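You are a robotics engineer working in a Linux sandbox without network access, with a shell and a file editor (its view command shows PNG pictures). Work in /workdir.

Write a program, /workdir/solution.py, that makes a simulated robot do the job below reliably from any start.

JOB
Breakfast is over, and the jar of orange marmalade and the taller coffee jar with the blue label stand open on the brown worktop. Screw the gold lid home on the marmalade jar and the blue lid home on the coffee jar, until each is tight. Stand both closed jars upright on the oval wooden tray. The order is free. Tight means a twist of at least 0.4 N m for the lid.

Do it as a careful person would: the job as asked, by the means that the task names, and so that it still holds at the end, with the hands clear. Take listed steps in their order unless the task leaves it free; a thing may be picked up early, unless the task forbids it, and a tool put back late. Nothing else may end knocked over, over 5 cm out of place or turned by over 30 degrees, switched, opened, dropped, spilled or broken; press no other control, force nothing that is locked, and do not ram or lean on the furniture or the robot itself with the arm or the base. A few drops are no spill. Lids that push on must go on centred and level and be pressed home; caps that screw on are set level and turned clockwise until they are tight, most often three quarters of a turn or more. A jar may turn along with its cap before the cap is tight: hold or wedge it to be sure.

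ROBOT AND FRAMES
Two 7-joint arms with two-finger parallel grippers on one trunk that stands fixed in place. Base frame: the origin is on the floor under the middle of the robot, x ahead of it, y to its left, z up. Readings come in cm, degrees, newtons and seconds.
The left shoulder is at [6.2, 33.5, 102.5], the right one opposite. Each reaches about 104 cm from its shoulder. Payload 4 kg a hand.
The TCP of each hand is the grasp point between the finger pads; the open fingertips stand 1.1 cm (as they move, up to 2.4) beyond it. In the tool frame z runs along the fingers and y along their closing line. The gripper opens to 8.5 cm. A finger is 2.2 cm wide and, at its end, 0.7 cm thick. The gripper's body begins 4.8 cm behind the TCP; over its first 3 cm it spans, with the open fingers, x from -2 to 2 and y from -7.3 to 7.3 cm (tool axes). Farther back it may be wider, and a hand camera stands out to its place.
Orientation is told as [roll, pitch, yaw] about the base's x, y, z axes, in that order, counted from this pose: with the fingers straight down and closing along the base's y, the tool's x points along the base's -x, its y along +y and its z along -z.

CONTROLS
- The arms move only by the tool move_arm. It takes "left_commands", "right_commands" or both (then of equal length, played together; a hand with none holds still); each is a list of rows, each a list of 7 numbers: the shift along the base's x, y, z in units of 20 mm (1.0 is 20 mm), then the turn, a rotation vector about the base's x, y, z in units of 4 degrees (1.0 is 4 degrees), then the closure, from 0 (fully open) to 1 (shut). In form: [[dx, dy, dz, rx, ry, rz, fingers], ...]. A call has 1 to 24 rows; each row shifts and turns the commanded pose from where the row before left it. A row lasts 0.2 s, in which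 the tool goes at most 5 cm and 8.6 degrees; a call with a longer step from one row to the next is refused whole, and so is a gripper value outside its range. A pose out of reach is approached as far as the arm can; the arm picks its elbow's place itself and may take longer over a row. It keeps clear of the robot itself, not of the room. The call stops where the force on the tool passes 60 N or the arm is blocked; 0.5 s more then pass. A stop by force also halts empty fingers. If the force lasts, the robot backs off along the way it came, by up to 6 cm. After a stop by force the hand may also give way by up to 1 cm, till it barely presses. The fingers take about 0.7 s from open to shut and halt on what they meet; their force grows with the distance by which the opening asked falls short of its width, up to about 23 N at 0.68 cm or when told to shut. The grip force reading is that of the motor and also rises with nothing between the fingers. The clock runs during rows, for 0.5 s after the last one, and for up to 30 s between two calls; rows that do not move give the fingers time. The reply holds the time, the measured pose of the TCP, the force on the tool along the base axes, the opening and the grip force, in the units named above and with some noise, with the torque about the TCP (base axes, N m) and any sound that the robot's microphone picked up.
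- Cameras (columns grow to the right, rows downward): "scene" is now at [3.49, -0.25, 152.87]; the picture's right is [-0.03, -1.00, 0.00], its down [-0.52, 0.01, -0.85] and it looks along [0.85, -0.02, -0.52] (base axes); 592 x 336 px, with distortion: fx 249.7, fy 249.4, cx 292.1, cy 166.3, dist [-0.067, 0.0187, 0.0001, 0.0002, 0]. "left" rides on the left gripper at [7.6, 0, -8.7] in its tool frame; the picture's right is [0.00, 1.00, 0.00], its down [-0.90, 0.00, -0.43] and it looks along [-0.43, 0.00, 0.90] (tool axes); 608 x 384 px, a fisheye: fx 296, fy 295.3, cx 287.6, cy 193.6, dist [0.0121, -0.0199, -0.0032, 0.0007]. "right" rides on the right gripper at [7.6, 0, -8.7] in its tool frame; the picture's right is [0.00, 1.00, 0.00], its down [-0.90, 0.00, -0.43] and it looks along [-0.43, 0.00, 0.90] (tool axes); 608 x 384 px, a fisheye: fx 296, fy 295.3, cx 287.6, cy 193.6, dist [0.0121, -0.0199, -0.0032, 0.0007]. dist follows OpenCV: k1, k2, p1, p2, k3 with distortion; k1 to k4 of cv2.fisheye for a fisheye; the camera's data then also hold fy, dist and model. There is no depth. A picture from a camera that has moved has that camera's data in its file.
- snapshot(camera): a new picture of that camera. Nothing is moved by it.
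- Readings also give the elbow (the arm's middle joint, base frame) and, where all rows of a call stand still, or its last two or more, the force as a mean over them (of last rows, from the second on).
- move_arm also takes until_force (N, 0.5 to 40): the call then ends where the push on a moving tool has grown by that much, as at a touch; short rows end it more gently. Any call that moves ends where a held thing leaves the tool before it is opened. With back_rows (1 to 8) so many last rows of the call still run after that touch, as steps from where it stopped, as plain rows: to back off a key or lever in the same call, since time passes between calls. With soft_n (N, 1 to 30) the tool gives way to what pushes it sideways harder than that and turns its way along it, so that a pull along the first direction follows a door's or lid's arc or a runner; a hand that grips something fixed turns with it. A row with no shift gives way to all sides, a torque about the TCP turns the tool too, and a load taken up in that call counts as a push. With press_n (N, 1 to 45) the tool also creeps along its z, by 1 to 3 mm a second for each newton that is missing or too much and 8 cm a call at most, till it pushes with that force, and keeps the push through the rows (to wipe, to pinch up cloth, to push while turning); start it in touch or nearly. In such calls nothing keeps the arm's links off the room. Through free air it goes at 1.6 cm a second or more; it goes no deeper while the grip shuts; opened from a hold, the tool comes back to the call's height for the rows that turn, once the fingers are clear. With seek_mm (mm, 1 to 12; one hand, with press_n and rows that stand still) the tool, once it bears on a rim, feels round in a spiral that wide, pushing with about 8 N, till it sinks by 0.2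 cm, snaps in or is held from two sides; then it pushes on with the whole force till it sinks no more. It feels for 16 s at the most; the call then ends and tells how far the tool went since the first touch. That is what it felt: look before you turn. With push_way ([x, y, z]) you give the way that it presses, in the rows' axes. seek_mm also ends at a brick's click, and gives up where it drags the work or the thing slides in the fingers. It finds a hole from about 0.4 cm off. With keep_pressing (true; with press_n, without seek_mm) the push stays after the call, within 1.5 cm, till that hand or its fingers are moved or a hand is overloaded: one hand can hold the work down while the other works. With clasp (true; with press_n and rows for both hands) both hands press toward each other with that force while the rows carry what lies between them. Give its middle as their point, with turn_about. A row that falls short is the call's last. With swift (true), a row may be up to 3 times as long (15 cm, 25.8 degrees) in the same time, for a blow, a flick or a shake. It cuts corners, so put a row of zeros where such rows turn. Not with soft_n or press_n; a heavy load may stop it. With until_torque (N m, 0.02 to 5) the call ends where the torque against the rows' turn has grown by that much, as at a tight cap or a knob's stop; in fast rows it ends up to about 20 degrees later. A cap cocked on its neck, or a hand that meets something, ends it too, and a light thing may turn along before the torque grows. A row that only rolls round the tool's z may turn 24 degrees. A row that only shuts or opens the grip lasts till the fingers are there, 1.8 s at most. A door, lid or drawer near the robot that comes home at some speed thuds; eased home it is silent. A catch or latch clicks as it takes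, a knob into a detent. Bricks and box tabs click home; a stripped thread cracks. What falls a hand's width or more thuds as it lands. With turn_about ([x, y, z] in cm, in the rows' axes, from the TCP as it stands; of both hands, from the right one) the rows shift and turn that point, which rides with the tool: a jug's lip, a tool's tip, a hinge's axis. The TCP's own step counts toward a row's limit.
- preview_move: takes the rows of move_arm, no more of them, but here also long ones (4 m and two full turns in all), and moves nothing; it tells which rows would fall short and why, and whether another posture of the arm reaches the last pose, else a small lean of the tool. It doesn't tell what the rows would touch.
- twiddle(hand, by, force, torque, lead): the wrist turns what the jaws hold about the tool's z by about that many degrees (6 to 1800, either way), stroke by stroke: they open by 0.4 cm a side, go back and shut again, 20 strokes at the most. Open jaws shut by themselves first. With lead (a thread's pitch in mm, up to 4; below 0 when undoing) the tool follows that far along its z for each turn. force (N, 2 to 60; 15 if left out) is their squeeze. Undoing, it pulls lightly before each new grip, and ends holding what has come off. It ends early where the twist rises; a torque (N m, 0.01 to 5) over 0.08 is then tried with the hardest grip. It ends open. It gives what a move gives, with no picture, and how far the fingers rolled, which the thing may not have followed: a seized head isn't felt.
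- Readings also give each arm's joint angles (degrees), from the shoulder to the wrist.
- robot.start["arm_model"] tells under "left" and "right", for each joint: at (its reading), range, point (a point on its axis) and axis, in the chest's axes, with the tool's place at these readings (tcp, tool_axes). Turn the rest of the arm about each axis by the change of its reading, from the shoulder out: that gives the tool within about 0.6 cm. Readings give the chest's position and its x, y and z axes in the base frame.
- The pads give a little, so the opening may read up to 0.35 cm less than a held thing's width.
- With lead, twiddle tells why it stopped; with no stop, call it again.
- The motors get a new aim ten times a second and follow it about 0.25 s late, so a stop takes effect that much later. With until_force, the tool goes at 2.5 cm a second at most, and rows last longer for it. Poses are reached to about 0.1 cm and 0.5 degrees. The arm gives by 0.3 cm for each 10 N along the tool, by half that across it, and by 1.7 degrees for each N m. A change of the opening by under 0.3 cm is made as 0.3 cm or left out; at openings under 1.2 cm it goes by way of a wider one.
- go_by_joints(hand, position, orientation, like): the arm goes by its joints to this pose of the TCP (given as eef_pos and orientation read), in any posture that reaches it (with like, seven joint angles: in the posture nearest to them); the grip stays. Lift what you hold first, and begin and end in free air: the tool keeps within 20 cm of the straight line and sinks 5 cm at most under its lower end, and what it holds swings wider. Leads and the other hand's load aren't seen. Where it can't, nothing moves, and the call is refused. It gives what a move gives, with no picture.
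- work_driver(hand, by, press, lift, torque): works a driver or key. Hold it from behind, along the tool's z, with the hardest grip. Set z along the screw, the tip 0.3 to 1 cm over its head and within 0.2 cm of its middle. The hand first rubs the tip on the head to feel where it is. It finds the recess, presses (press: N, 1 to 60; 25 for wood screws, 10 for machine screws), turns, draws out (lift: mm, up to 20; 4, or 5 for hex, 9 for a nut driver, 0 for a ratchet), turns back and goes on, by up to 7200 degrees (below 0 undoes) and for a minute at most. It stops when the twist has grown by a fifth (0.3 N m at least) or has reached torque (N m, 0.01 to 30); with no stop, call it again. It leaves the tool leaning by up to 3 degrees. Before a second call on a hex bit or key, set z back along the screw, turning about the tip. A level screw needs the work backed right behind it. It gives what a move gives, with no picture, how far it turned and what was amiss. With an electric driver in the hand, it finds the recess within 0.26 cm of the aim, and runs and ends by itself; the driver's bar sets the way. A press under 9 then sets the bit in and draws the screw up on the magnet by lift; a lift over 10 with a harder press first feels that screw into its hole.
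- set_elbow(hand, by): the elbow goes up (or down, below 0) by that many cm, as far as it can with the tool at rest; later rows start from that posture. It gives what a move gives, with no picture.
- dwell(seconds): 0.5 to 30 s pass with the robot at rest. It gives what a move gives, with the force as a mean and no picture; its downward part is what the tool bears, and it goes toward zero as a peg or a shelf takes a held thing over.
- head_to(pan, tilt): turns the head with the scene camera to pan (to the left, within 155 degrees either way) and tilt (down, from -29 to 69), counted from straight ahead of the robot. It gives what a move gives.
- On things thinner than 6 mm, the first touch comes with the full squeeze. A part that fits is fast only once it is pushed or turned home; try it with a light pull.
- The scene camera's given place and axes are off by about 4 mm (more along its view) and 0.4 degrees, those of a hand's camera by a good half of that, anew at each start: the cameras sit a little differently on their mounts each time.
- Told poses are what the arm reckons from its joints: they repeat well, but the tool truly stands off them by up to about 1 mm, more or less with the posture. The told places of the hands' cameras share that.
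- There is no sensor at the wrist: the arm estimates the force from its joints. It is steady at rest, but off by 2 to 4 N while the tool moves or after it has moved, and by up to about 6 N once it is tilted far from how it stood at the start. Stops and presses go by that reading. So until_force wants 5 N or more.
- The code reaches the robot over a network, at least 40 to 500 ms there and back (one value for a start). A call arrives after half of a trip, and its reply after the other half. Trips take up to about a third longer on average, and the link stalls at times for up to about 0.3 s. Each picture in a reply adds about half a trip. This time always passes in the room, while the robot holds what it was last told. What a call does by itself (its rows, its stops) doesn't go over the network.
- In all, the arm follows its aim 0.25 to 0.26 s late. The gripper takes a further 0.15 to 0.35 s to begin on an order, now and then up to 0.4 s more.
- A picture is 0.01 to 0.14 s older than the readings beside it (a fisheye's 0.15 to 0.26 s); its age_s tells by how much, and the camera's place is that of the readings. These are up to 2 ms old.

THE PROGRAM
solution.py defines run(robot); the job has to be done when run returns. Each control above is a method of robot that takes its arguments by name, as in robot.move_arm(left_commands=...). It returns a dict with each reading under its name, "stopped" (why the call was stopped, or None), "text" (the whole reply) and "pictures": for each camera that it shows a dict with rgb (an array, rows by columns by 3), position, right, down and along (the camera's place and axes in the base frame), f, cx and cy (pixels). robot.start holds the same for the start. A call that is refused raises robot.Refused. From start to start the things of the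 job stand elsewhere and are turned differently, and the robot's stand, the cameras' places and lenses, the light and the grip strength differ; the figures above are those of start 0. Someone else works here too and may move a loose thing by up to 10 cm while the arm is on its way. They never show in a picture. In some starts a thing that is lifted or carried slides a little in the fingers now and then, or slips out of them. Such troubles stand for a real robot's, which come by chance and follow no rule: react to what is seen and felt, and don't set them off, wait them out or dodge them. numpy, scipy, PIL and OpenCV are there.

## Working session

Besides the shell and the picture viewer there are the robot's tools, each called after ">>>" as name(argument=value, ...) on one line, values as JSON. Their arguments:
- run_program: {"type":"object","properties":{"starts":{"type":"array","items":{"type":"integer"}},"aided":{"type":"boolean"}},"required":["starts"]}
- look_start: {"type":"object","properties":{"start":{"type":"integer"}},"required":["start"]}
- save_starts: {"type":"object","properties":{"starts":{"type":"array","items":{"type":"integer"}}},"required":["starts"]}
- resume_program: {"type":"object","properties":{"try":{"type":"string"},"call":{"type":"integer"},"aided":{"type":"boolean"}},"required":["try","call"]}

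Start 0 reads:
time: 0.0
left_eef_pos: [45.38, 7.3, 112.21]
left_orientation: [0.0, 0.0, 0.0]
left_contact_force: [0.0, 0.0, 0.0]
left_torque: [0.0, 0.0, 0.0]
left_grip_width: 8.5
left_grip_force: 0.0
left_joint angles: [22.3, 23.0, -17.9, 64.8, 6.9, 93.2, 141.5]
left_elbow: [21.18, 27.4, 141.29]
right_eef_pos: [33.1, -17.99, 118.24]
right_orientation: [0.0, -0.2, 0.0]
right_contact_force: [0.0, 0.0, 0.0]
right_torque: [0.0, 0.0, 0.0]
right_grip_width: 8.5
right_grip_force: 0.0
right_joint angles: [27.5, -0.3, -1.3, 81.7, 0.1, 98.4, 151.2]
right_elbow: [6.1, -33.62, 144.6]
chest position: [-0.0, 0.02, 102.49]
chest axes: [[1.0, -0.0002, 0.0], [0.0002, 1.0, 0.0], [0.0, 0.0, 1.0]]
head pan, tilt: [-1.5, 31.4]
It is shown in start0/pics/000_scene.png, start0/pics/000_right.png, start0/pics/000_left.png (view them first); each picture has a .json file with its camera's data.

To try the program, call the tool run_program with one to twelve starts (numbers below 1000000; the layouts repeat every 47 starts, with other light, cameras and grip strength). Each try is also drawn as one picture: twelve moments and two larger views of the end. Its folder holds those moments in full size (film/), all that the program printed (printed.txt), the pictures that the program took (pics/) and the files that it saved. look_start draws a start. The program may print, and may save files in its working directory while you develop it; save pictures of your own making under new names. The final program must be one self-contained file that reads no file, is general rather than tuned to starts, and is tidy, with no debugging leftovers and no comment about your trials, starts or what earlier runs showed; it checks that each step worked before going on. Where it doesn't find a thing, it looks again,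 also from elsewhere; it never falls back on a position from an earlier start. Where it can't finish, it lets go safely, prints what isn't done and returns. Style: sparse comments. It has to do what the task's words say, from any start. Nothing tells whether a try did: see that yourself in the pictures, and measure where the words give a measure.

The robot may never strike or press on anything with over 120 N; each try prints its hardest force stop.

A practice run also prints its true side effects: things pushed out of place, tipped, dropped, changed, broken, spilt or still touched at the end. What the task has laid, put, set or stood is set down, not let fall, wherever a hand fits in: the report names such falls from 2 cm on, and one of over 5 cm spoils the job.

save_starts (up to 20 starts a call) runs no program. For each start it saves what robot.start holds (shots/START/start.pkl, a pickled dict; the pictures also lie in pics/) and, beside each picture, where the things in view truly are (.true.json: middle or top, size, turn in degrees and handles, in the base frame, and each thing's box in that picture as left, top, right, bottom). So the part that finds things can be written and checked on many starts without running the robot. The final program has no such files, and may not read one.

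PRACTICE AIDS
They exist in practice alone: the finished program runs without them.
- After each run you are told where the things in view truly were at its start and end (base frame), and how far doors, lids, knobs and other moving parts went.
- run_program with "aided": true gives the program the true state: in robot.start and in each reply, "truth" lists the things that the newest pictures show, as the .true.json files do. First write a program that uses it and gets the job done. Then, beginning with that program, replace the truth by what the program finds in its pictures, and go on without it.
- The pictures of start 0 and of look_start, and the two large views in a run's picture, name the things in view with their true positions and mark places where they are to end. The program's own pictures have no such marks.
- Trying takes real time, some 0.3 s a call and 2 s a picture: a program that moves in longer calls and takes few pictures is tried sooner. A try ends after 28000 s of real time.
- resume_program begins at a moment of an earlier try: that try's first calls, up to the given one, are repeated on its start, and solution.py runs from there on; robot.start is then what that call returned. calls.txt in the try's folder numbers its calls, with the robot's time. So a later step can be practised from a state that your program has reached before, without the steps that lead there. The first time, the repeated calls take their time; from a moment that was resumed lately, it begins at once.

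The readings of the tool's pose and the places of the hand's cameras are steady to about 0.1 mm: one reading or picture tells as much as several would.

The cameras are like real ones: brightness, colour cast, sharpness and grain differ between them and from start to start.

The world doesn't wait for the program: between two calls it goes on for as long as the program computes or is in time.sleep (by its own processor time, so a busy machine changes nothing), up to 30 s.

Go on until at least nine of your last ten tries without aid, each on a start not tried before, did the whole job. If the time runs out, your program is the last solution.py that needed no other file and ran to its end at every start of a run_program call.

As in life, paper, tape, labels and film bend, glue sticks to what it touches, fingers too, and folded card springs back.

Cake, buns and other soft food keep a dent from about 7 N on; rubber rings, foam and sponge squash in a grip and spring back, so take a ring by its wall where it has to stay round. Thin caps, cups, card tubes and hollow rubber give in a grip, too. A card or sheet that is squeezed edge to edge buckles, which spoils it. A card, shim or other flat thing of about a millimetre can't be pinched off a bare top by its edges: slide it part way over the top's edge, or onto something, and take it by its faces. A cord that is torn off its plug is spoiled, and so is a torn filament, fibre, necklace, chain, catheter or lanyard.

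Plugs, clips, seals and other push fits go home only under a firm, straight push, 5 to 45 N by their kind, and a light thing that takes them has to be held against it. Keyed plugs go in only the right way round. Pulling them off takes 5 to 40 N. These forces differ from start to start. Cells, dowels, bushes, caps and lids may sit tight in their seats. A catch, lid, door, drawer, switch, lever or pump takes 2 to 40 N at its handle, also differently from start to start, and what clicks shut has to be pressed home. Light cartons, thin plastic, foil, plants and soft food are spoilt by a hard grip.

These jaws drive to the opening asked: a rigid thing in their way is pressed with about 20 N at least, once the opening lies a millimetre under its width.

```bash
cd /workdir; ls -laR . | head -50; cat start0/pics/*.json; nproc; python3 -V; python3 -c "import cv2, scipy, numpy; print(cv2.__version__, scipy.__version__, numpy.__version__)"
```

```text
.:
total 16
drwxr-xr-x  4 agent agent 4096 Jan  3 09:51 .
drwxr-xr-x 22 root  root  4096 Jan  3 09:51 ..
drwxr-xr-x  2 agent agent 4096 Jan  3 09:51 pics
drwxr-xr-x  3 agent agent 4096 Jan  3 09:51 start0

./pics:
total 8
drwxr-xr-x 2 agent agent 4096 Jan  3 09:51 .
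drwxr-xr-x 4 agent agent 4096 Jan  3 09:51 ..

./start0:
total 12
drwxr-xr-x 3 agent agent 4096 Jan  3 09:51 .
drwxr-xr-x 4 agent agent 4096 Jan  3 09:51 ..
drwxr-xr-x 2 agent agent 4096 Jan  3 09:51 pics

./start0/pics:
total 1128
drwxr-xr-x 2 agent agent   4096 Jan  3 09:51 .
drwxr-xr-x 3 agent agent   4096 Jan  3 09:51 ..
-rw-r--r-- 1 agent agent    270 Jan  1  1970 000_left.json
-rw-r--r-- 1 agent agent 389650 Jan  1  1970 000_left.png
-rw-r--r-- 1 agent agent    266 Jan  1  1970 000_right.json
-rw-r--r-- 1 agent agent 377946 Jan  1  1970 000_right.png
-rw-r--r-- 1 agent agent    271 Jan  1  1970 000_scene.json
-rw-r--r-- 1 agent agent 358966 Jan  1  1970 000_scene.png
{"position": [37.9, 7.28, 120.97], "right": [0.0006, 1.0, -0.0005], "down": [0.9032, -0.0004, 0.4292], "along": [0.4292, -0.0007, -0.9032], "f": 296.0, "cx": 287.6, "cy": 193.6, "fy": 295.3, "dist": [0.0121, -0.0199, -0.0032, 0.0007], "model": "fisheye", "age_s": 0.201}{"position": [25.52, -18.12, 127.02], "right": [0.0001, 1.0, -0.0], "down": [0.9019, -0.0, 0.4319], "along": [0.4319, -0.0001, -0.9019], "f": 296.0, "cx": 287.6, "cy": 193.6, "fy": 295.3, "dist": [0.0121, -0.0199, -0.0032, 0.0007], "model": "fisheye", "age_s": 0.24}{"position": [3.49, -0.25, 152.87], "right": [-0.0269, -0.9996, 0.0], "down": [-0.5203, 0.014, -0.8538], "along": [0.8535, -0.023, -0.5205], "f": 249.7, "cx": 292.1, "cy": 166.3, "fy": 249.4, "dist": [-0.067, 0.0187, 0.0001, 0.0002, 0], "model": "radial", "age_s": 0.024}2
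Python 3.13.15
4.12.0 1.16.1 2.3.5
```

View /workdir/start0/pics/000_scene.png

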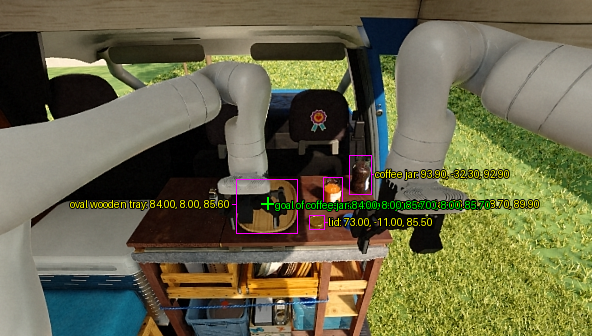

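View /workdir/start0/pics/000_right.png

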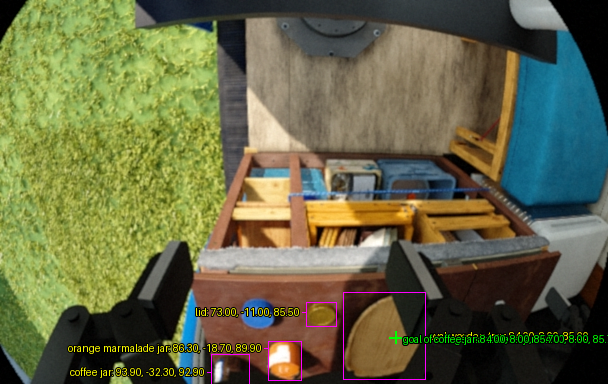

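View /workdir/start0/pics/000_left.png

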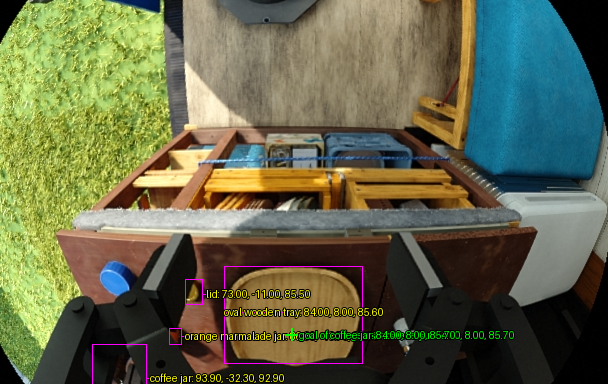

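>>> save_starts(starts=[0,1,2,3,4,5,6,7,8,9,10,11,12,13,14,15,16,17,18,19])

```text
shots/0: start.pkl, pics/000_scene.true.json, pics/000_right.true.json, pics/000_left.true.json
shots/1: start.pkl, pics/000_scene.true.json, pics/000_right.true.json, pics/000_left.true.json
shots/2: start.pkl, pics/000_scene.true.json, pics/000_right.true.json, pics/000_left.true.json
shots/3: start.pkl, pics/000_scene.true.json, pics/000_right.true.json, pics/000_left.true.json
shots/4: start.pkl, pics/000_scene.true.json, pics/000_right.true.json, pics/000_left.true.json
shots/5: start.pkl, pics/000_scene.true.json, pics/000_right.true.json, pics/000_left.true.json
shots/6: start.pkl, pics/000_scene.true.json, pics/000_right.true.json, pics/000_left.true.json
shots/7: start.pkl, pics/000_scene.true.json, pics/000_right.true.json, pics/000_left.true.json
shots/8: start.pkl, pics/000_scene.true.json, pics/000_right.true.json, pics/000_left.true.json
shots/9: start.pkl, pics/000_scene.true.json, pics/000_right.true.json, pics/000_left.true.json
shots/10: start.pkl, pics/000_scene.true.json, pics/000_right.true.json, pics/000_left.true.json
shots/11: start.pkl, pics/000_scene.true.json, pics/000_right.true.json, pics/000_left.true.json
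shots/12: start.pkl, pics/000_scene.true.json, pics/000_right.true.json, pics/000_left.true.json
shots/13: start.pkl, pics/000_scene.true.json, pics/000_right.true.json, pics/000_left.true.json
shots/14: start.pkl, pics/000_scene.true.json, pics/000_right.true.json, pics/000_left.true.json
shots/15: start.pkl, pics/000_scene.true.json, pics/000_right.true.json, pics/000_left.true.json
shots/16: start.pkl, pics/000_scene.true.json, pics/000_right.true.json, pics/000_left.true.json
shots/17: start.pkl, pics/000_scene.true.json, pics/000_right.true.json, pics/000_left.true.json
shots/18: start.pkl, pics/000_scene.true.json, pics/000_right.true.json, pics/000_left.true.json
shots/19: start.pkl, pics/000_scene.true.json, pics/000_right.true.json, pics/000_left.true.json
```

```bash
cd /workdir; ls -R shots/0; cat shots/0/pics/*.true.json; python3 -c "
import pickle, pprint
d=pickle.load(open('shots/0/start.pkl','rb'))
for k,v in d.items():
    if k=='pictures':
        for c,p in v.items(): print(c,{a:(b if a!='rgb' else b.shape) for a,b in p.items()})
    else: print(k, v)
"
```

```text
shots/0:
pics
start.pkl

shots/0/pics:
000_left.json
000_left.png
000_left.true.json
000_right.json
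000_right.png
000_right.true.json
000_scene.json
000_scene.png
000_scene.true.json
{"time_s": 0.0, "things": [{"name": "orange marmalade jar", "centre": [86.3, -18.7, 89.9], "size": [7.2, 7.2, 10.3], "yaw": -4.0, "tilt": 0, "foot_top_z": [84.8, 95.1], "box": [169, 328, 181, 344]}, {"name": "oval wooden tray", "centre": [84.0, 8.0, 85.6], "size": [24.4, 33.6, 1.7], "yaw": -90.0, "tilt": 0, "foot_top_z": [84.8, 86.5], "box": [224, 266, 362, 363]}, {"name": "coffee jar", "centre": [93.9, -32.3, 92.9], "size": [8.0, 8.0, 16.3], "yaw": 58.0, "tilt": 0, "foot_top_z": [84.8, 101.1], "box": [92, 344, 146, 411]}, {"name": "lid", "centre": [73.0, -11.0, 85.5], "size": [6.1, 6.1, 1.4], "yaw": -90.0, "tilt": 0, "foot_top_z": [84.8, 86.2], "box": [185, 279, 202, 304]}]}{"time_s": 0.0, "things": [{"name": "orange marmalade jar", "centre": [86.3, -18.7, 89.9], "size": [7.2, 7.2, 10.3], "yaw": -4.0, "tilt": 0, "foot_top_z": [84.8, 95.1], "box": [268, 341, 301, 380]}, {"name": "oval wooden tray", "centre": [84.0, 8.0, 85.6], "size": [24.4, 33.6, 1.7], "yaw": -90.0, "tilt": 0, "foot_top_z": [84.8, 86.5], "box": [343, 292, 425, 379]}, {"name": "coffee jar", "centre": [93.9, -32.3, 92.9], "size": [8.0, 8.0, 16.3], "yaw": 58.0, "tilt": 0, "foot_top_z": [84.8, 101.1], "box": [211, 354, 249, 386]}, {"name": "lid", "centre": [73.0, -11.0, 85.5], "size": [6.1, 6.1, 1.4], "yaw": -90.0, "tilt": 0, "foot_top_z": [84.8, 86.2], "box": [306, 302, 336, 326]}]}{"time_s": 0.0, "things": [{"name": "orange marmalade jar", "centre": [86.3, -18.7, 89.9], "size": [7.2, 7.2, 10.3], "yaw": -4.0, "tilt": 0, "foot_top_z": [84.8, 95.1], "box": [323, 177, 342, 205]}, {"name": "oval wooden tray", "centre": [84.0, 8.0, 85.6], "size": [24.4, 33.6, 1.7], "yaw": -90.0, "tilt": 0, "foot_top_z": [84.8, 86.5], "box": [236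, 179, 297, 233]}, {"name": "coffee jar", "centre": [93.9, -32.3, 92.9], "size": [8.0, 8.0, 16.3], "yaw": 58.0, "tilt": 0, "foot_top_z": [84.8, 101.1], "box": [349, 155, 371, 194]}, {"name": "lid", "centre": [73.0, -11.0, 85.5], "size": [6.1, 6.1, 1.4], "yaw": -90.0, "tilt": 0, "foot_top_z": [84.8, 86.2], "box": [309, 215, 324, 229]}]}stopped None
text time: 0.0
left_eef_pos: [45.38, 7.3, 112.21]
left_orientation: [0.0, 0.0, 0.0]
left_contact_force: [0.0, 0.0, 0.0]
left_torque: [0.0, 0.0, 0.0]
left_grip_width: 8.5
left_grip_force: 0.0
left_joint angles: [22.3, 23.0, -17.9, 64.8, 6.9, 93.2, 141.5]
left_elbow: [21.18, 27.4, 141.29]
right_eef_pos: [33.1, -17.99, 118.24]
right_orientation: [0.0, -0.2, 0.0]
right_contact_force: [0.0, 0.0, 0.0]
right_torque: [0.0, 0.0, 0.0]
right_grip_width: 8.5
right_grip_force: 0.0
right_joint angles: [27.5, -0.3, -1.3, 81.7, 0.1, 98.4, 151.2]
right_elbow: [6.1, -33.62, 144.6]
chest position: [-0.0, 0.02, 102.49]
chest axes: [[1.0, -0.0002, 0.0], [0.0002, 1.0, 0.0], [0.0, 0.0, 1.0]]
head pan, tilt: [-1.5, 31.4]
time 0.0
left_eef_pos [45.38, 7.3, 112.21]
left_orientation [0.0, 0.0, 0.0]
left_contact_force [0.0, 0.0, 0.0]
left_torque [0.0, 0.0, 0.0]
left_grip_width 8.5
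left_grip_force 0.0
left_joint angles [22.3, 23.0, -17.9, 64.8, 6.9, 93.2, 141.5]
left_elbow [21.18, 27.4, 141.29]
right_eef_pos [33.1, -17.99, 118.24]
right_orientation [0.0, -0.2, 0.0]
right_contact_force [0.0, 0.0, 0.0]
right_torque [0.0, 0.0, 0.0]
right_grip_width 8.5
right_grip_force 0.0
right_joint angles [27.5, -0.3, -1.3, 81.7, 0.1, 98.4, 151.2]
right_elbow [6.1, -33.62, 144.6]
chest position [-0.0, 0.02, 102.49]
chest axes [[1.0, -0.0002, 0.0], [0.0002, 1.0, 0.0], [0.0, 0.0, 1.0]]
head pan, tilt [-1.5, 31.4]
scene {'position': array([  3.49,  -0.25, 152.87]), 'right': array([-0.0269, -0.9996,  0.    ]), 'down': array([-0.5203,  0.014 , -0.8538]), 'along': array([ 0.8535, -0.023 , -0.5205]), 'f': 249.7, 'cx': 292.1, 'cy': 166.3, 'fy': 249.4, 'dist': array([-0.067 ,  0.0187,  0.0001,  0.0002,  0.    ]), 'model': 'radial', 'age_s': 0.024, 'rgb': (336, 592, 3)}
right {'position': array([ 25.52, -18.12, 127.02]), 'right': array([ 1.e-04,  1.e+00, -0.e+00]), 'down': array([ 0.9019, -0.    ,  0.4319]), 'along': array([ 4.319e-01, -1.000e-04, -9.019e-01]), 'f': 296.0, 'cx': 287.6, 'cy': 193.6, 'fy': 295.3, 'dist': array([ 0.0121, -0.0199, -0.0032,  0.0007]), 'model': 'fisheye', 'age_s': 0.24, 'rgb': (384, 608, 3)}
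left {'position': array([ 37.9 ,   7.28, 120.97]), 'right': array([ 6.e-04,  1.e+00, -5.e-04]), 'down': array([ 9.032e-01, -4.000e-04,  4.292e-01]), 'along': array([ 4.292e-01, -7.000e-04, -9.032e-01]), 'f': 296.0, 'cx': 287.6, 'cy': 193.6, 'fy': 295.3, 'dist': array([ 0.0121, -0.0199, -0.0032,  0.0007]), 'model': 'fisheye', 'age_s': 0.201, 'rgb': (384, 608, 3)}
arm_model {'left': {'at': [22.29, 22.97, -17.94, 64.78, 6.91, 93.23, 141.51], 'range': [[-175.0, 175.0], [-126.0, 126.0], [-175.0, 175.0], [2.0, 145.0], [-175.0, 175.0], [-117.0, 117.0], [-175.0, 175.0]], 'point': [[6.0, 33.0, -12.84], [6.2, 33.5, 0.0], [14.04, 30.97, 19.37], [21.24, 27.37, 38.82], [37.13, 13.92, 40.07], [45.4, 7.32, 40.66], [45.39, 7.31, 23.92]], 'axis': [[0.0, 0.0, -1.0], [0.3793, 0.9253, 0.0], [0.3611, -0.148, 0.9207], [0.6232, 0.7727, -0.1202], [0.7814, -0.6215, 0.0564], [0.6225, 0.7827, -0.0001], [0.0, -0.0001, -1.0]], 'slides': [False, False, False, False, False, False, False], 'tcp': [45.39, 7.31, 9.71], 'tool_axes': [[-1.0, 0.0, 0.0], [0.0, 1.0, -0.0001], [0.0, -0.0001, -1.0]]}, 'right': {'at': [27.52, -0.26, -1.3, 81.74, 0.07, 98.36, 151.23], 'range': [[-175.0, 175.0], [-126.0, 126.0], [-175.0, 175.0], [2.0, 145.0], [-175.0, 175.0], [-117.0, 117.0], [-175.0, 175.0]], 'point': [[6.0, -33.0, -12.84], [6.25, -33.48, 0.0], [6.46, -34.09, 21.04], [6.07, -33.57, 42.08], [23.82, -23.08, 45.16], [32.99, -18.01, 46.73], [33.03, -17.99, 29.99]], 'axis': [[0.0, 0.0, 1.0], [-0.4621, 0.8868, 0.0], [0.004, 0.0021, -1.0], [-0.4821, 0.8761, -0.0001], [-0.8665, -0.4768, -0.1482], [-0.4819, 0.8762, -0.0013], [-0.003, -0.0002, 1.0]], 'slides': [False, False, False, False, False, False, False], 'tcp': [33.08, -17.99, 15.78], 'tool_axes': [[-1.0, -0.0007, -0.003], [-0.0007, 1.0, 0.0002], [0.003, 0.0002, -1.0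]]}}
```

>>> save_starts(starts=[20,21,22,23,24,25,26,27,28,29,30,31,32,33,34,35,36])

```text
shots/20: start.pkl, pics/000_scene.true.json, pics/000_right.true.json, pics/000_left.true.json
shots/21: start.pkl, pics/000_scene.true.json, pics/000_right.true.json, pics/000_left.true.json
shots/22: start.pkl, pics/000_scene.true.json, pics/000_right.true.json, pics/000_left.true.json
shots/23: start.pkl, pics/000_scene.true.json, pics/000_right.true.json, pics/000_left.true.json
shots/24: start.pkl, pics/000_scene.true.json, pics/000_right.true.json, pics/000_left.true.json
shots/25: start.pkl, pics/000_scene.true.json, pics/000_right.true.json, pics/000_left.true.json
shots/26: start.pkl, pics/000_scene.true.json, pics/000_right.true.json, pics/000_left.true.json
shots/27: start.pkl, pics/000_scene.true.json, pics/000_right.true.json, pics/000_left.true.json
shots/28: start.pkl, pics/000_scene.true.json, pics/000_right.true.json, pics/000_left.true.json
shots/29: start.pkl, pics/000_scene.true.json, pics/000_right.true.json, pics/000_left.true.json
shots/30: start.pkl, pics/000_scene.true.json, pics/000_right.true.json, pics/000_left.true.json
shots/31: start.pkl, pics/000_scene.true.json, pics/000_right.true.json, pics/000_left.true.json
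shots/32: start.pkl, pics/000_scene.true.json, pics/000_right.true.json, pics/000_left.true.json
shots/33: start.pkl, pics/000_scene.true.json, pics/000_right.true.json, pics/000_left.true.json
shots/34: start.pkl, pics/000_scene.true.json, pics/000_right.true.json, pics/000_left.true.json
shots/35: start.pkl, pics/000_scene.true.json, pics/000_right.true.json, pics/000_left.true.json
shots/36: start.pkl, pics/000_scene.true.json, pics/000_right.true.json, pics/000_left.true.json
```

```bash
cd /workdir; mkdir -p dev; cat > dev/summ.py <<'E'
import pickle, json, glob, numpy as np, cv2
for s in range(37):
    d=pickle.load(open(f'shots/{s}/start.pkl','rb'))
    th={}
    for c in ['scene','left','right']:
        for t in json.load(open(f'shots/{s}/pics/000_{c}.true.json'))['things']:
            th[(t['name'],tuple(t['centre']))]=t
    print(s, 'L',d['left_eef_pos'],d['left_orientation'],'R',d['right_eef_pos'],d['right_orientation'],d['chest position'],d['head pan, tilt'])
    for k,t in sorted(th.items()): print('    ',t['name'],t['centre'],t['size'],t['yaw'],t['tilt'],t['foot_top_z'])
E
python3 dev/summ.py | head -150
python3 - <<'E'
import pickle,cv2,numpy as np
for k in range(2):
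    ims=[pickle.load(open(f'/workdir/shots/{s}/start.pkl','rb'))['pictures']['scene']['rgb'] for s in range(k*12,k*12+12)]
    ims=[cv2.resize(i,(592,336)) for i in ims]
    m=np.vstack([np.hstack(ims[r*3:r*3+3]) for r in range(4)])
    cv2.imwrite(f'/workdir/dev/m{k}.png',m[...,::-1])
E
```

```text
0 L [45.38, 7.3, 112.21] [0.0, 0.0, 0.0] R [33.1, -17.99, 118.24] [0.0, -0.2, 0.0] [-0.0, 0.02, 102.49] [-1.5, 31.4]
     coffee jar [93.9, -32.3, 92.9] [8.0, 8.0, 16.3] 58.0 0 [84.8, 101.1]
     lid [73.0, -11.0, 85.5] [6.1, 6.1, 1.4] -90.0 0 [84.8, 86.2]
     orange marmalade jar [86.3, -18.7, 89.9] [7.2, 7.2, 10.3] -4.0 0 [84.8, 95.1]
     oval wooden tray [84.0, 8.0, 85.6] [24.4, 33.6, 1.7] -90.0 0 [84.8, 86.5]
1 L [35.61, 12.04, 121.12] [0.0, 0.0, 0.0] R [38.15, -25.64, 117.48] [0.0, 0.1, 0.1] [0.0, 0.01, 102.48] [8.9, 45.2]
     coffee jar [85.6, -26.1, 92.9] [8.0, 8.0, 16.3] 21.0 0 [84.8, 101.1]
     lid [67.0, -19.0, 86.1] [6.6, 6.5, 2.6] -90.0 0 [84.8, 87.4]
     orange marmalade jar [91.9, -9.0, 89.9] [7.2, 7.2, 10.3] -147.0 0 [84.8, 95.1]
     oval wooden tray [79.0, 13.0, 85.6] [24.4, 33.6, 1.7] -90.0 0 [84.8, 86.5]
2 L [43.05, 16.03, 112.22] [0.0, 0.0, -0.1] R [33.33, -17.21, 118.88] [0.0, 0.1, 0.1] [-0.0, 0.01, 102.49] [12.3, 45.7]
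     coffee jar [90.6, -27.8, 92.9] [8.0, 8.0, 16.3] -57.0 0 [84.8, 101.1]
     orange marmalade jar [85.6, -9.8, 89.9] [7.2, 7.2, 10.3] 1.0 0 [84.8, 95.1]
     oval wooden tray [77.7, 15.4, 85.6] [24.4, 33.6, 1.7] 109.0 0 [84.8, 86.5]
3 L [34.99, 13.71, 115.89] [0.0, 0.1, -0.2] R [33.33, -17.48, 121.37] [0.0, 0.0, -0.1] [0.0, -0.0, 102.49] [17.7, 50.3]
     coffee jar [67.6, -9.9, 92.9] [8.0, 8.0, 16.3] -114.0 0 [84.8, 101.1]
     lid [57.0, -19.0, 86.1] [6.6, 6.5, 2.6] -90.0 0 [84.8, 87.4]
     lid [58.0, -6.0, 85.5] [6.1, 6.1, 1.4] -90.0 0 [84.8, 86.2]
     orange marmalade jar [82.3, -9.1, 89.9] [7.2, 7.2, 10.3] -28.0 0 [84.8, 95.1]
     oval wooden tray [73.8, 13.1, 85.6] [24.4, 33.6, 1.7] -90.0 0 [84.8, 86.5]
4 L [36.85, 7.35, 117.73] [-0.1, 0.0, -0.1] R [32.14, -19.58, 121.31] [0.1, -0.1, 0.0] [-0.0, -0.01, 102.47] [11.7, 46.7]
     coffee jar [83.3, -27.1, 92.9] [8.0, 8.0, 16.3] 147.0 0 [84.8, 101.1]
     orange marmalade jar [96.0, -19.3, 89.9] [7.2, 7.2, 10.3] 65.0 0 [84.8, 95.1]
     oval wooden tray [74.3, 11.0, 85.6] [24.4, 33.6, 1.7] -91.0 0 [84.8, 86.5]
5 L [43.38, 15.28, 112.17] [0.0, 0.0, 0.0] R [41.13, -20.44, 115.37] [0.0, 0.1, 0.1] [-0.0, -0.01, 102.46] [6.8, 43.3]
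     coffee jar [85.9, -26.5, 92.9] [8.0, 8.0, 16.3] 70.0 0 [84.8, 101.1]
     lid [72.0, -19.0, 86.1] [6.6, 6.5, 2.6] -90.0 0 [84.8, 87.4]
     lid [73.0, -6.0, 85.5] [6.1, 6.1, 1.4] -90.0 0 [84.8, 86.2]
     orange marmalade jar [95.0, -9.7, 89.9] [7.2, 7.2, 10.3] -145.0 0 [84.8, 95.1]
     oval wooden tray [80.3, 16.5, 85.6] [24.4, 33.6, 1.7] 74.0 0 [84.8, 86.5]
6 L [43.66, 14.41, 112.17] [0.0, 0.0, 0.0] R [41.49, -19.96, 112.23] [0.1, -0.1, 0.0] [-0.02, 0.01, 102.47] [20.3, 40.9]
     coffee jar [72.6, -11.9, 92.9] [8.0, 8.0, 16.3] -97.0 0 [84.8, 101.1]
     lid [62.0, -19.0, 86.1] [6.6, 6.5, 2.6] -90.0 0 [84.8, 87.4]
     lid [63.0, -6.0, 85.5] [6.1, 6.1, 1.4] -90.0 0 [84.8, 86.2]
     orange marmalade jar [83.9, -12.3, 89.9] [7.2, 7.2, 10.3] -111.0 0 [84.8, 95.1]
     oval wooden tray [76.8, 18.2, 85.6] [24.4, 33.6, 1.7] -80.0 0 [84.8, 86.5]Traceback (most recent call last):
  File "/workdir/dev/summ.py", line 9, in <module>
    for k,t in sorted(th.items()): print('    ',t['name'],t['centre'],t['size'],t['yaw'],t['tilt'],t['foot_top_z'])
                                                                      ~^^^^^^^^
KeyError: 'size'
```

View /workdir/dev/m0.png

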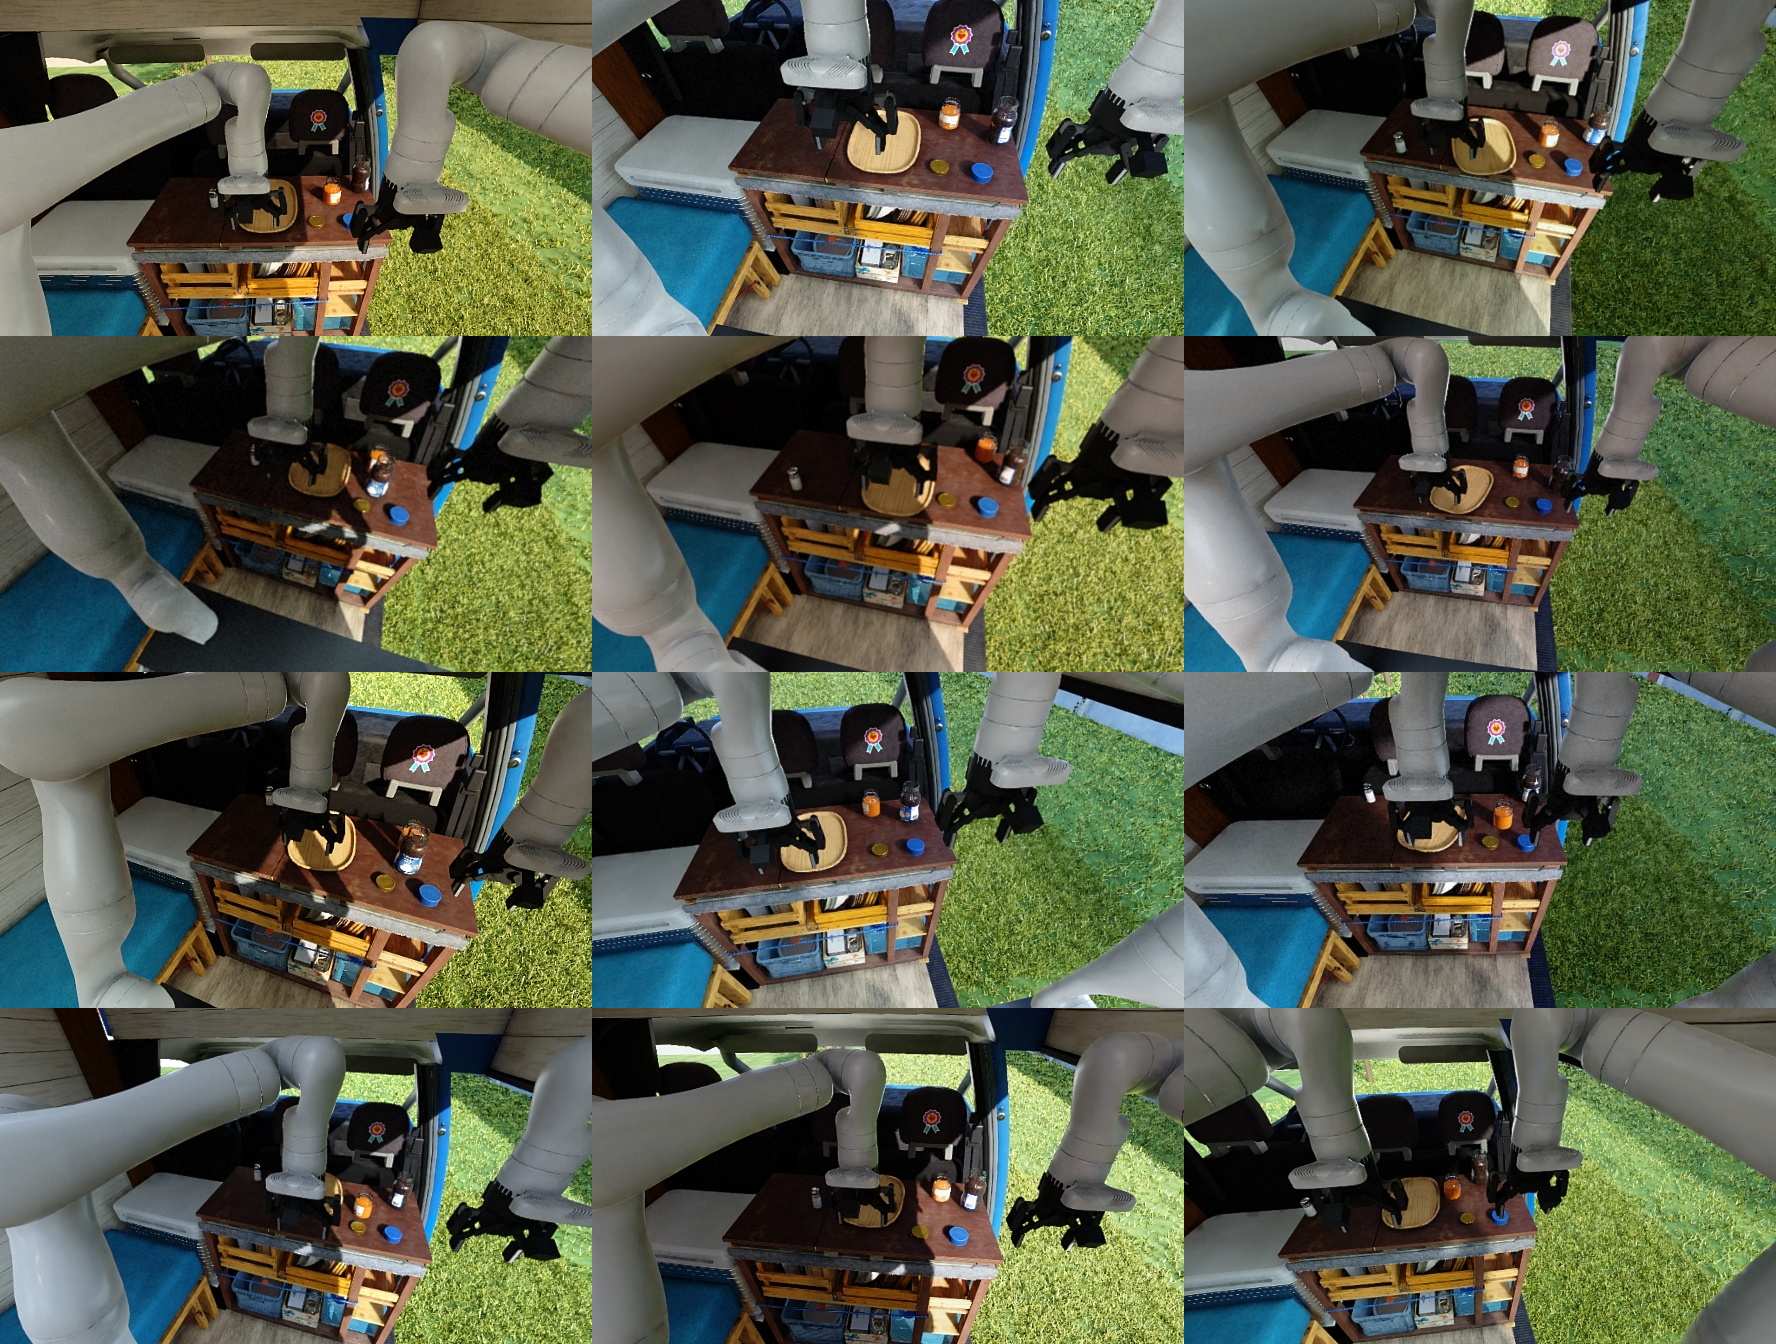

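```bash
cd /workdir; cat > dev/summ.py <<'E'
import pickle, json, glob, numpy as np, cv2
for s in range(37):
    d=pickle.load(open(f'shots/{s}/start.pkl','rb'))
    th={}
    for c in ['scene','left','right']:
        for t in json.load(open(f'shots/{s}/pics/000_{c}.true.json'))['things']:
            th[(t['name'],tuple(t.get('centre',[])))]=t
    o=f"{s} "
    for k,t in sorted(th.items()):
        if 'size' in t: o+=f" |{t['name'][:6]} {t['centre']} {t['size'][0]} y{t['yaw']}"
        else: o+=' |'+str(t)
    print(o)
E
python3 dev/summ.py
```

```text
0  |coffee [93.9, -32.3, 92.9] 8.0 y58.0 |lid [73.0, -11.0, 85.5] 6.1 y-90.0 |orange [86.3, -18.7, 89.9] 7.2 y-4.0 |oval w [84.0, 8.0, 85.6] 24.4 y-90.0
1  |coffee [85.6, -26.1, 92.9] 8.0 y21.0 |lid [67.0, -19.0, 86.1] 6.6 y-90.0 |orange [91.9, -9.0, 89.9] 7.2 y-147.0 |oval w [79.0, 13.0, 85.6] 24.4 y-90.0
2  |coffee [90.6, -27.8, 92.9] 8.0 y-57.0 |orange [85.6, -9.8, 89.9] 7.2 y1.0 |oval w [77.7, 15.4, 85.6] 24.4 y109.0
3  |coffee [67.6, -9.9, 92.9] 8.0 y-114.0 |lid [57.0, -19.0, 86.1] 6.6 y-90.0 |lid [58.0, -6.0, 85.5] 6.1 y-90.0 |orange [82.3, -9.1, 89.9] 7.2 y-28.0 |oval w [73.8, 13.1, 85.6] 24.4 y-90.0
4  |coffee [83.3, -27.1, 92.9] 8.0 y147.0 |orange [96.0, -19.3, 89.9] 7.2 y65.0 |oval w [74.3, 11.0, 85.6] 24.4 y-91.0
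5  |coffee [85.9, -26.5, 92.9] 8.0 y70.0 |lid [72.0, -19.0, 86.1] 6.6 y-90.0 |lid [73.0, -6.0, 85.5] 6.1 y-90.0 |orange [95.0, -9.7, 89.9] 7.2 y-145.0 |oval w [80.3, 16.5, 85.6] 24.4 y74.0
6  |coffee [72.6, -11.9, 92.9] 8.0 y-97.0 |lid [62.0, -19.0, 86.1] 6.6 y-90.0 |lid [63.0, -6.0, 85.5] 6.1 y-90.0 |orange [83.9, -12.3, 89.9] 7.2 y-111.0 |oval w [76.8, 18.2, 85.6] 24.4 y-80.0 |{'name': 'sliding worktop', 'centre': [74.7, -1.1, 83.7], 'handles': [[53.8, 0.0, 83.8]], 'moves': 'slides', 'axis': [0.0, -1.0, 0.0], 'now': -0.0, 'shut_open': [0.0, 30.5], 'box': [200, 198, 542, 366]}
7  |coffee [85.7, -26.3, 92.9] 8.0 y-158.0 |orange [92.3, -11.3, 89.9] 7.2 y139.0 |oval w [78.0, 12.5, 85.6] 24.4 y-90.0
8  |coffee [94.9, -24.5, 92.9] 8.0 y-30.0 |orange [79.0, -11.5, 89.9] 7.2 y92.0 |oval w [79.9, 15.7, 85.6] 24.4 y76.0
9  |coffee [92.9, -23.0, 92.9] 8.0 y157.0 |orange [82.7, -7.4, 89.9] 7.2 y163.0 |oval w [92.3, 14.1, 85.6] 24.4 y-81.0
10  |coffee [84.8, -26.4, 92.9] 8.0 y157.0 |lid [67.0, -19.0, 86.1] 6.6 y-90.0 |lid [68.0, -6.0, 85.5] 6.1 y-90.0 |orange [89.5, -14.9, 89.9] 7.2 y-123.0 |oval w [85.0, 12.3, 85.6] 24.4 y-96.0
11  |coffee [94.0, -14.5, 92.9] 8.0 y95.0 |orange [84.6, -0.8, 89.9] 7.2 y86.0 |oval w [82.2, 16.9, 85.6] 24.4 y-89.0
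12  |coffee [83.9, -24.4, 92.9] 8.0 y82.0 |orange [95.1, -16.7, 89.9] 7.2 y99.0 |oval w [88.4, 7.1, 85.6] 24.4 y-175.0
13  |coffee [78.7, -27.7, 92.9] 8.0 y32.0 |lid [62.0, -19.0, 86.1] 6.6 y-90.0 |lid [63.0, -6.0, 85.5] 6.1 y-90.0 |orange [77.6, -13.7, 89.9] 7.2 y116.0 |oval w [75.9, 15.8, 85.6] 24.4 y1.0
14  |coffee [87.2, -21.2, 92.9] 8.0 y14.0 |lid [67.0, -19.0, 86.1] 6.6 y-90.0 |orange [88.0, -9.0, 89.9] 7.2 y-45.0 |oval w [87.2, 13.6, 85.6] 24.4 y101.0
15  |coffee [88.6, -18.6, 92.9] 8.0 y54.0 |lid [67.0, -19.0, 86.1] 6.6 y-90.0 |lid [68.0, -6.0, 85.5] 6.1 y-90.0 |orange [82.3, -7.8, 89.9] 7.2 y86.0 |oval w [86.4, 15.5, 85.6] 24.4 y178.0
16  |coffee [76.9, -19.0, 92.9] 8.0 y-80.0 |lid [67.0, -19.0, 86.1] 6.6 y-90.0 |lid [68.0, -6.0, 85.5] 6.1 y-90.0 |orange [93.6, -11.6, 89.9] 7.2 y25.0 |oval w [79.0, 13.0, 85.6] 24.4 y-90.0
17  |coffee [95.6, -18.3, 92.9] 8.0 y-47.0 |lid [67.0, -24.0, 86.1] 6.6 y-90.0 |lid [68.0, -11.0, 85.5] 6.1 y-90.0 |orange [80.8, -15.6, 89.9] 7.2 y-60.0 |oval w [79.0, 8.0, 85.6] 24.4 y-90.0
18  |coffee [76.3, -20.8, 92.9] 8.0 y96.0 |orange [90.0, -18.6, 89.9] 7.2 y-36.0 |oval w [79.0, 13.0, 85.6] 24.4 y-90.0
19  |coffee [78.9, -23.1, 92.9] 8.0 y101.0 |orange [86.9, -7.3, 89.9] 7.2 y123.0 |oval w [76.7, 16.6, 85.6] 24.4 y101.0
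20  |coffee [89.2, -25.3, 92.9] 8.0 y64.0 |orange [76.5, -31.0, 89.9] 7.2 y13.0 |oval w [86.7, 9.4, 85.6] 24.4 y102.0
21  |coffee [93.3, -32.3, 92.9] 8.0 y-64.0 |lid [68.0, -11.0, 85.5] 6.1 y-90.0 |orange [96.9, -14.4, 89.9] 7.2 y-82.0 |oval w [76.0, 11.1, 85.6] 24.4 y-176.0 |salt s [67.2, 41.0, 89.2] 4.2 y-90.0
22  |coffee [81.7, -11.3, 92.9] 8.0 y-69.0 |lid [67.0, -19.0, 86.1] 6.6 y-90.0 |lid [68.0, -6.0, 85.5] 6.1 y-90.0 |orange [91.7, -23.1, 89.9] 7.2 y-154.0 |oval w [79.0, 13.0, 85.6] 24.4 y-90.0
23  |coffee [79.0, -25.2, 92.9] 8.0 y160.0 |lid [67.0, -19.0, 86.1] 6.6 y-90.0 |lid [68.0, -6.0, 85.5] 6.1 y-90.0 |orange [93.8, -6.9, 89.9] 7.2 y-18.0 |oval w [87.0, 19.9, 85.6] 24.4 y88.0
24  |coffee [71.2, -21.9, 92.9] 8.0 y-89.0 |lid [62.0, -24.0, 86.1] 6.6 y-90.0 |lid [63.0, -11.0, 85.5] 6.1 y-90.0 |orange [84.7, -27.3, 89.9] 7.2 y99.0 |oval w [70.5, 10.0, 85.6] 24.4 y-77.0
25  |coffee [88.6, -22.2, 92.9] 8.0 y-162.0 |lid [72.0, -24.0, 86.1] 6.6 y-90.0 |orange [89.1, -10.7, 89.9] 7.2 y-86.0 |oval w [88.7, 13.4, 85.6] 24.4 y-91.0 |salt s [65.7, 41.0, 89.2] 4.2 y-90.0
26  |coffee [98.8, -22.2, 92.9] 8.0 y-69.0 |lid [72.0, -19.0, 86.1] 6.6 y-90.0 |lid [73.0, -6.0, 85.5] 6.1 y-90.0 |orange [89.1, -7.0, 89.9] 7.2 y10.0 |oval w [86.3, 13.7, 85.6] 24.4 y80.0
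27  |coffee [91.7, -21.6, 92.9] 8.0 y-175.0 |orange [93.2, -9.1, 89.9] 7.2 y96.0 |oval w [79.0, 13.0, 85.6] 24.4 y-90.0
28  |coffee [81.0, -22.6, 92.9] 8.0 y-151.0 |lid [67.0, -19.0, 86.1] 6.6 y-90.0 |lid [68.0, -6.0, 85.5] 6.1 y-90.0 |orange [86.2, -7.4, 89.9] 7.2 y131.0 |oval w [80.9, 18.0, 85.6] 24.4 y81.0
29  |coffee [85.5, -28.7, 92.9] 8.0 y3.0 |lid [67.0, -19.0, 86.1] 6.6 y-90.0 |orange [95.7, -13.8, 89.9] 7.2 y-122.0 |oval w [79.0, 13.0, 85.6] 24.4 y-90.0
30  |coffee [77.5, -14.5, 92.9] 8.0 y-139.0 |lid [62.0, -19.0, 86.1] 6.6 y-90.0 |lid [63.0, -6.0, 85.5] 6.1 y-90.0 |orange [90.0, -9.2, 89.9] 7.2 y68.0 |oval w [80.5, 13.4, 85.6] 24.4 y-93.0 |{'name': 'sliding worktop', 'centre': [74.7, -1.1, 83.7], 'handles': [[53.8, 0.0, 83.8]], 'moves': 'slides', 'axis': [0.0, -1.0, 0.0], 'now': -0.0, 'shut_open': [0.0, 30.5], 'box': [210, 188, 534, 354]}
31  |coffee [81.1, -6.7, 92.9] 8.0 y-155.0 |lid [67.0, -19.0, 86.1] 6.6 y-90.0 |lid [68.0, -6.0, 85.5] 6.1 y-90.0 |orange [93.1, -8.4, 89.9] 7.2 y82.0 |oval w [79.1, 17.3, 85.6] 24.4 y95.0
32  |coffee [88.8, -27.7, 92.9] 8.0 y-123.0 |lid [67.0, -19.0, 86.1] 6.6 y-90.0 |lid [68.0, -6.0, 85.5] 6.1 y-90.0 |orange [94.2, -5.6, 89.9] 7.2 y2.0 |oval w [79.0, 15.4, 85.6] 24.4 y-90.0
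33  |coffee [90.1, -22.7, 92.9] 8.0 y-16.0 |orange [100.9, -12.6, 89.9] 7.2 y166.0 |oval w [87.5, 7.4, 85.6] 24.4 y93.0
34  |coffee [78.0, -28.0, 92.9] 8.0 y179.0 |lid [72.0, -19.0, 86.1] 6.6 y-90.0 |lid [73.0, -6.0, 85.5] 6.1 y-90.0 |orange [99.0, -25.6, 89.9] 7.2 y-50.0 |oval w [79.7, 15.9, 85.6] 24.4 y3.0
35  |coffee [84.6, -23.9, 92.9] 8.0 y-150.0 |lid [63.0, -6.0, 85.5] 6.1 y-90.0 |orange [72.7, -24.9, 89.9] 7.2 y-24.0 |oval w [74.0, 13.0, 85.6] 24.4 y-90.0
36  |coffee [82.3, -27.9, 92.9] 8.0 y134.0 |lid [67.0, -19.0, 86.1] 6.6 y-90.0 |lid [68.0, -6.0, 85.5] 6.1 y-90.0 |orange [82.8, -10.5, 89.9] 7.2 y-122.0 |oval w [79.0, 13.0, 85.6] 24.4 y-90.0
```

>>> look_start(start=3)

```text
time: 0.0
left_eef_pos: [34.99, 13.71, 115.89]
left_orientation: [0.0, 0.1, -0.2]
left_contact_force: [0.0, 0.0, 0.0]
left_torque: [0.0, 0.0, 0.0]
left_grip_width: 8.52
left_grip_force: 0.1
left_joint angles: [18.0, 5.5, -17.5, 80.3, 1.6, 94.5, 144.9]
left_elbow: [9.79, 32.38, 144.4]
right_eef_pos: [33.33, -17.48, 121.37]
right_orientation: [0.0, 0.0, -0.1]
right_contact_force: [0.0, 0.0, 0.0]
right_torque: [0.0, 0.0, 0.0]
right_grip_width: 8.52
right_grip_force: 0.0
right_joint angles: [30.2, 1.3, 0.9, 74.4, 0.0, 104.3, 150.6]
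right_elbow: [7.11, -32.98, 144.5]
chest position: [0.0, -0.0, 102.49]
chest axes: [[1.0, -0.0002, 0.0], [0.0002, 1.0, 0.0], [0.0, 0.0, 1.0]]
head pan, tilt: [17.7, 50.3]
pictures: runs/003_start3/pics/000_scene.png, runs/003_start3/pics/000_right.png, runs/003_start3/pics/000_left.png
```

```bash
cd /workdir; python3 - <<'E'
import pickle,cv2,numpy as np
ims=[]
for s in [1,3,6,13]:
    i=pickle.load(open(f'/workdir/shots/{s}/start.pkl','rb'))['pictures']['scene']['rgb']
    import json
    t=[t for t in json.load(open(f'shots/{s}/pics/000_scene.true.json'))['things'] if t['name'].startswith('coffee')][0]['box']
    cx,cy=(t[0]+t[2])//2-30,(t[1]+t[3])//2+15
    ims.append(cv2.resize(i[cy-60:cy+60,cx-90:cx+90],None,fx=5,fy=5,interpolation=cv2.INTER_CUBIC))
m=np.vstack([np.hstack(ims[:2]),np.hstack(ims[2:])])
cv2.imwrite('dev/m.png',m[...,::-1])
E
```

```text
(no output)
```

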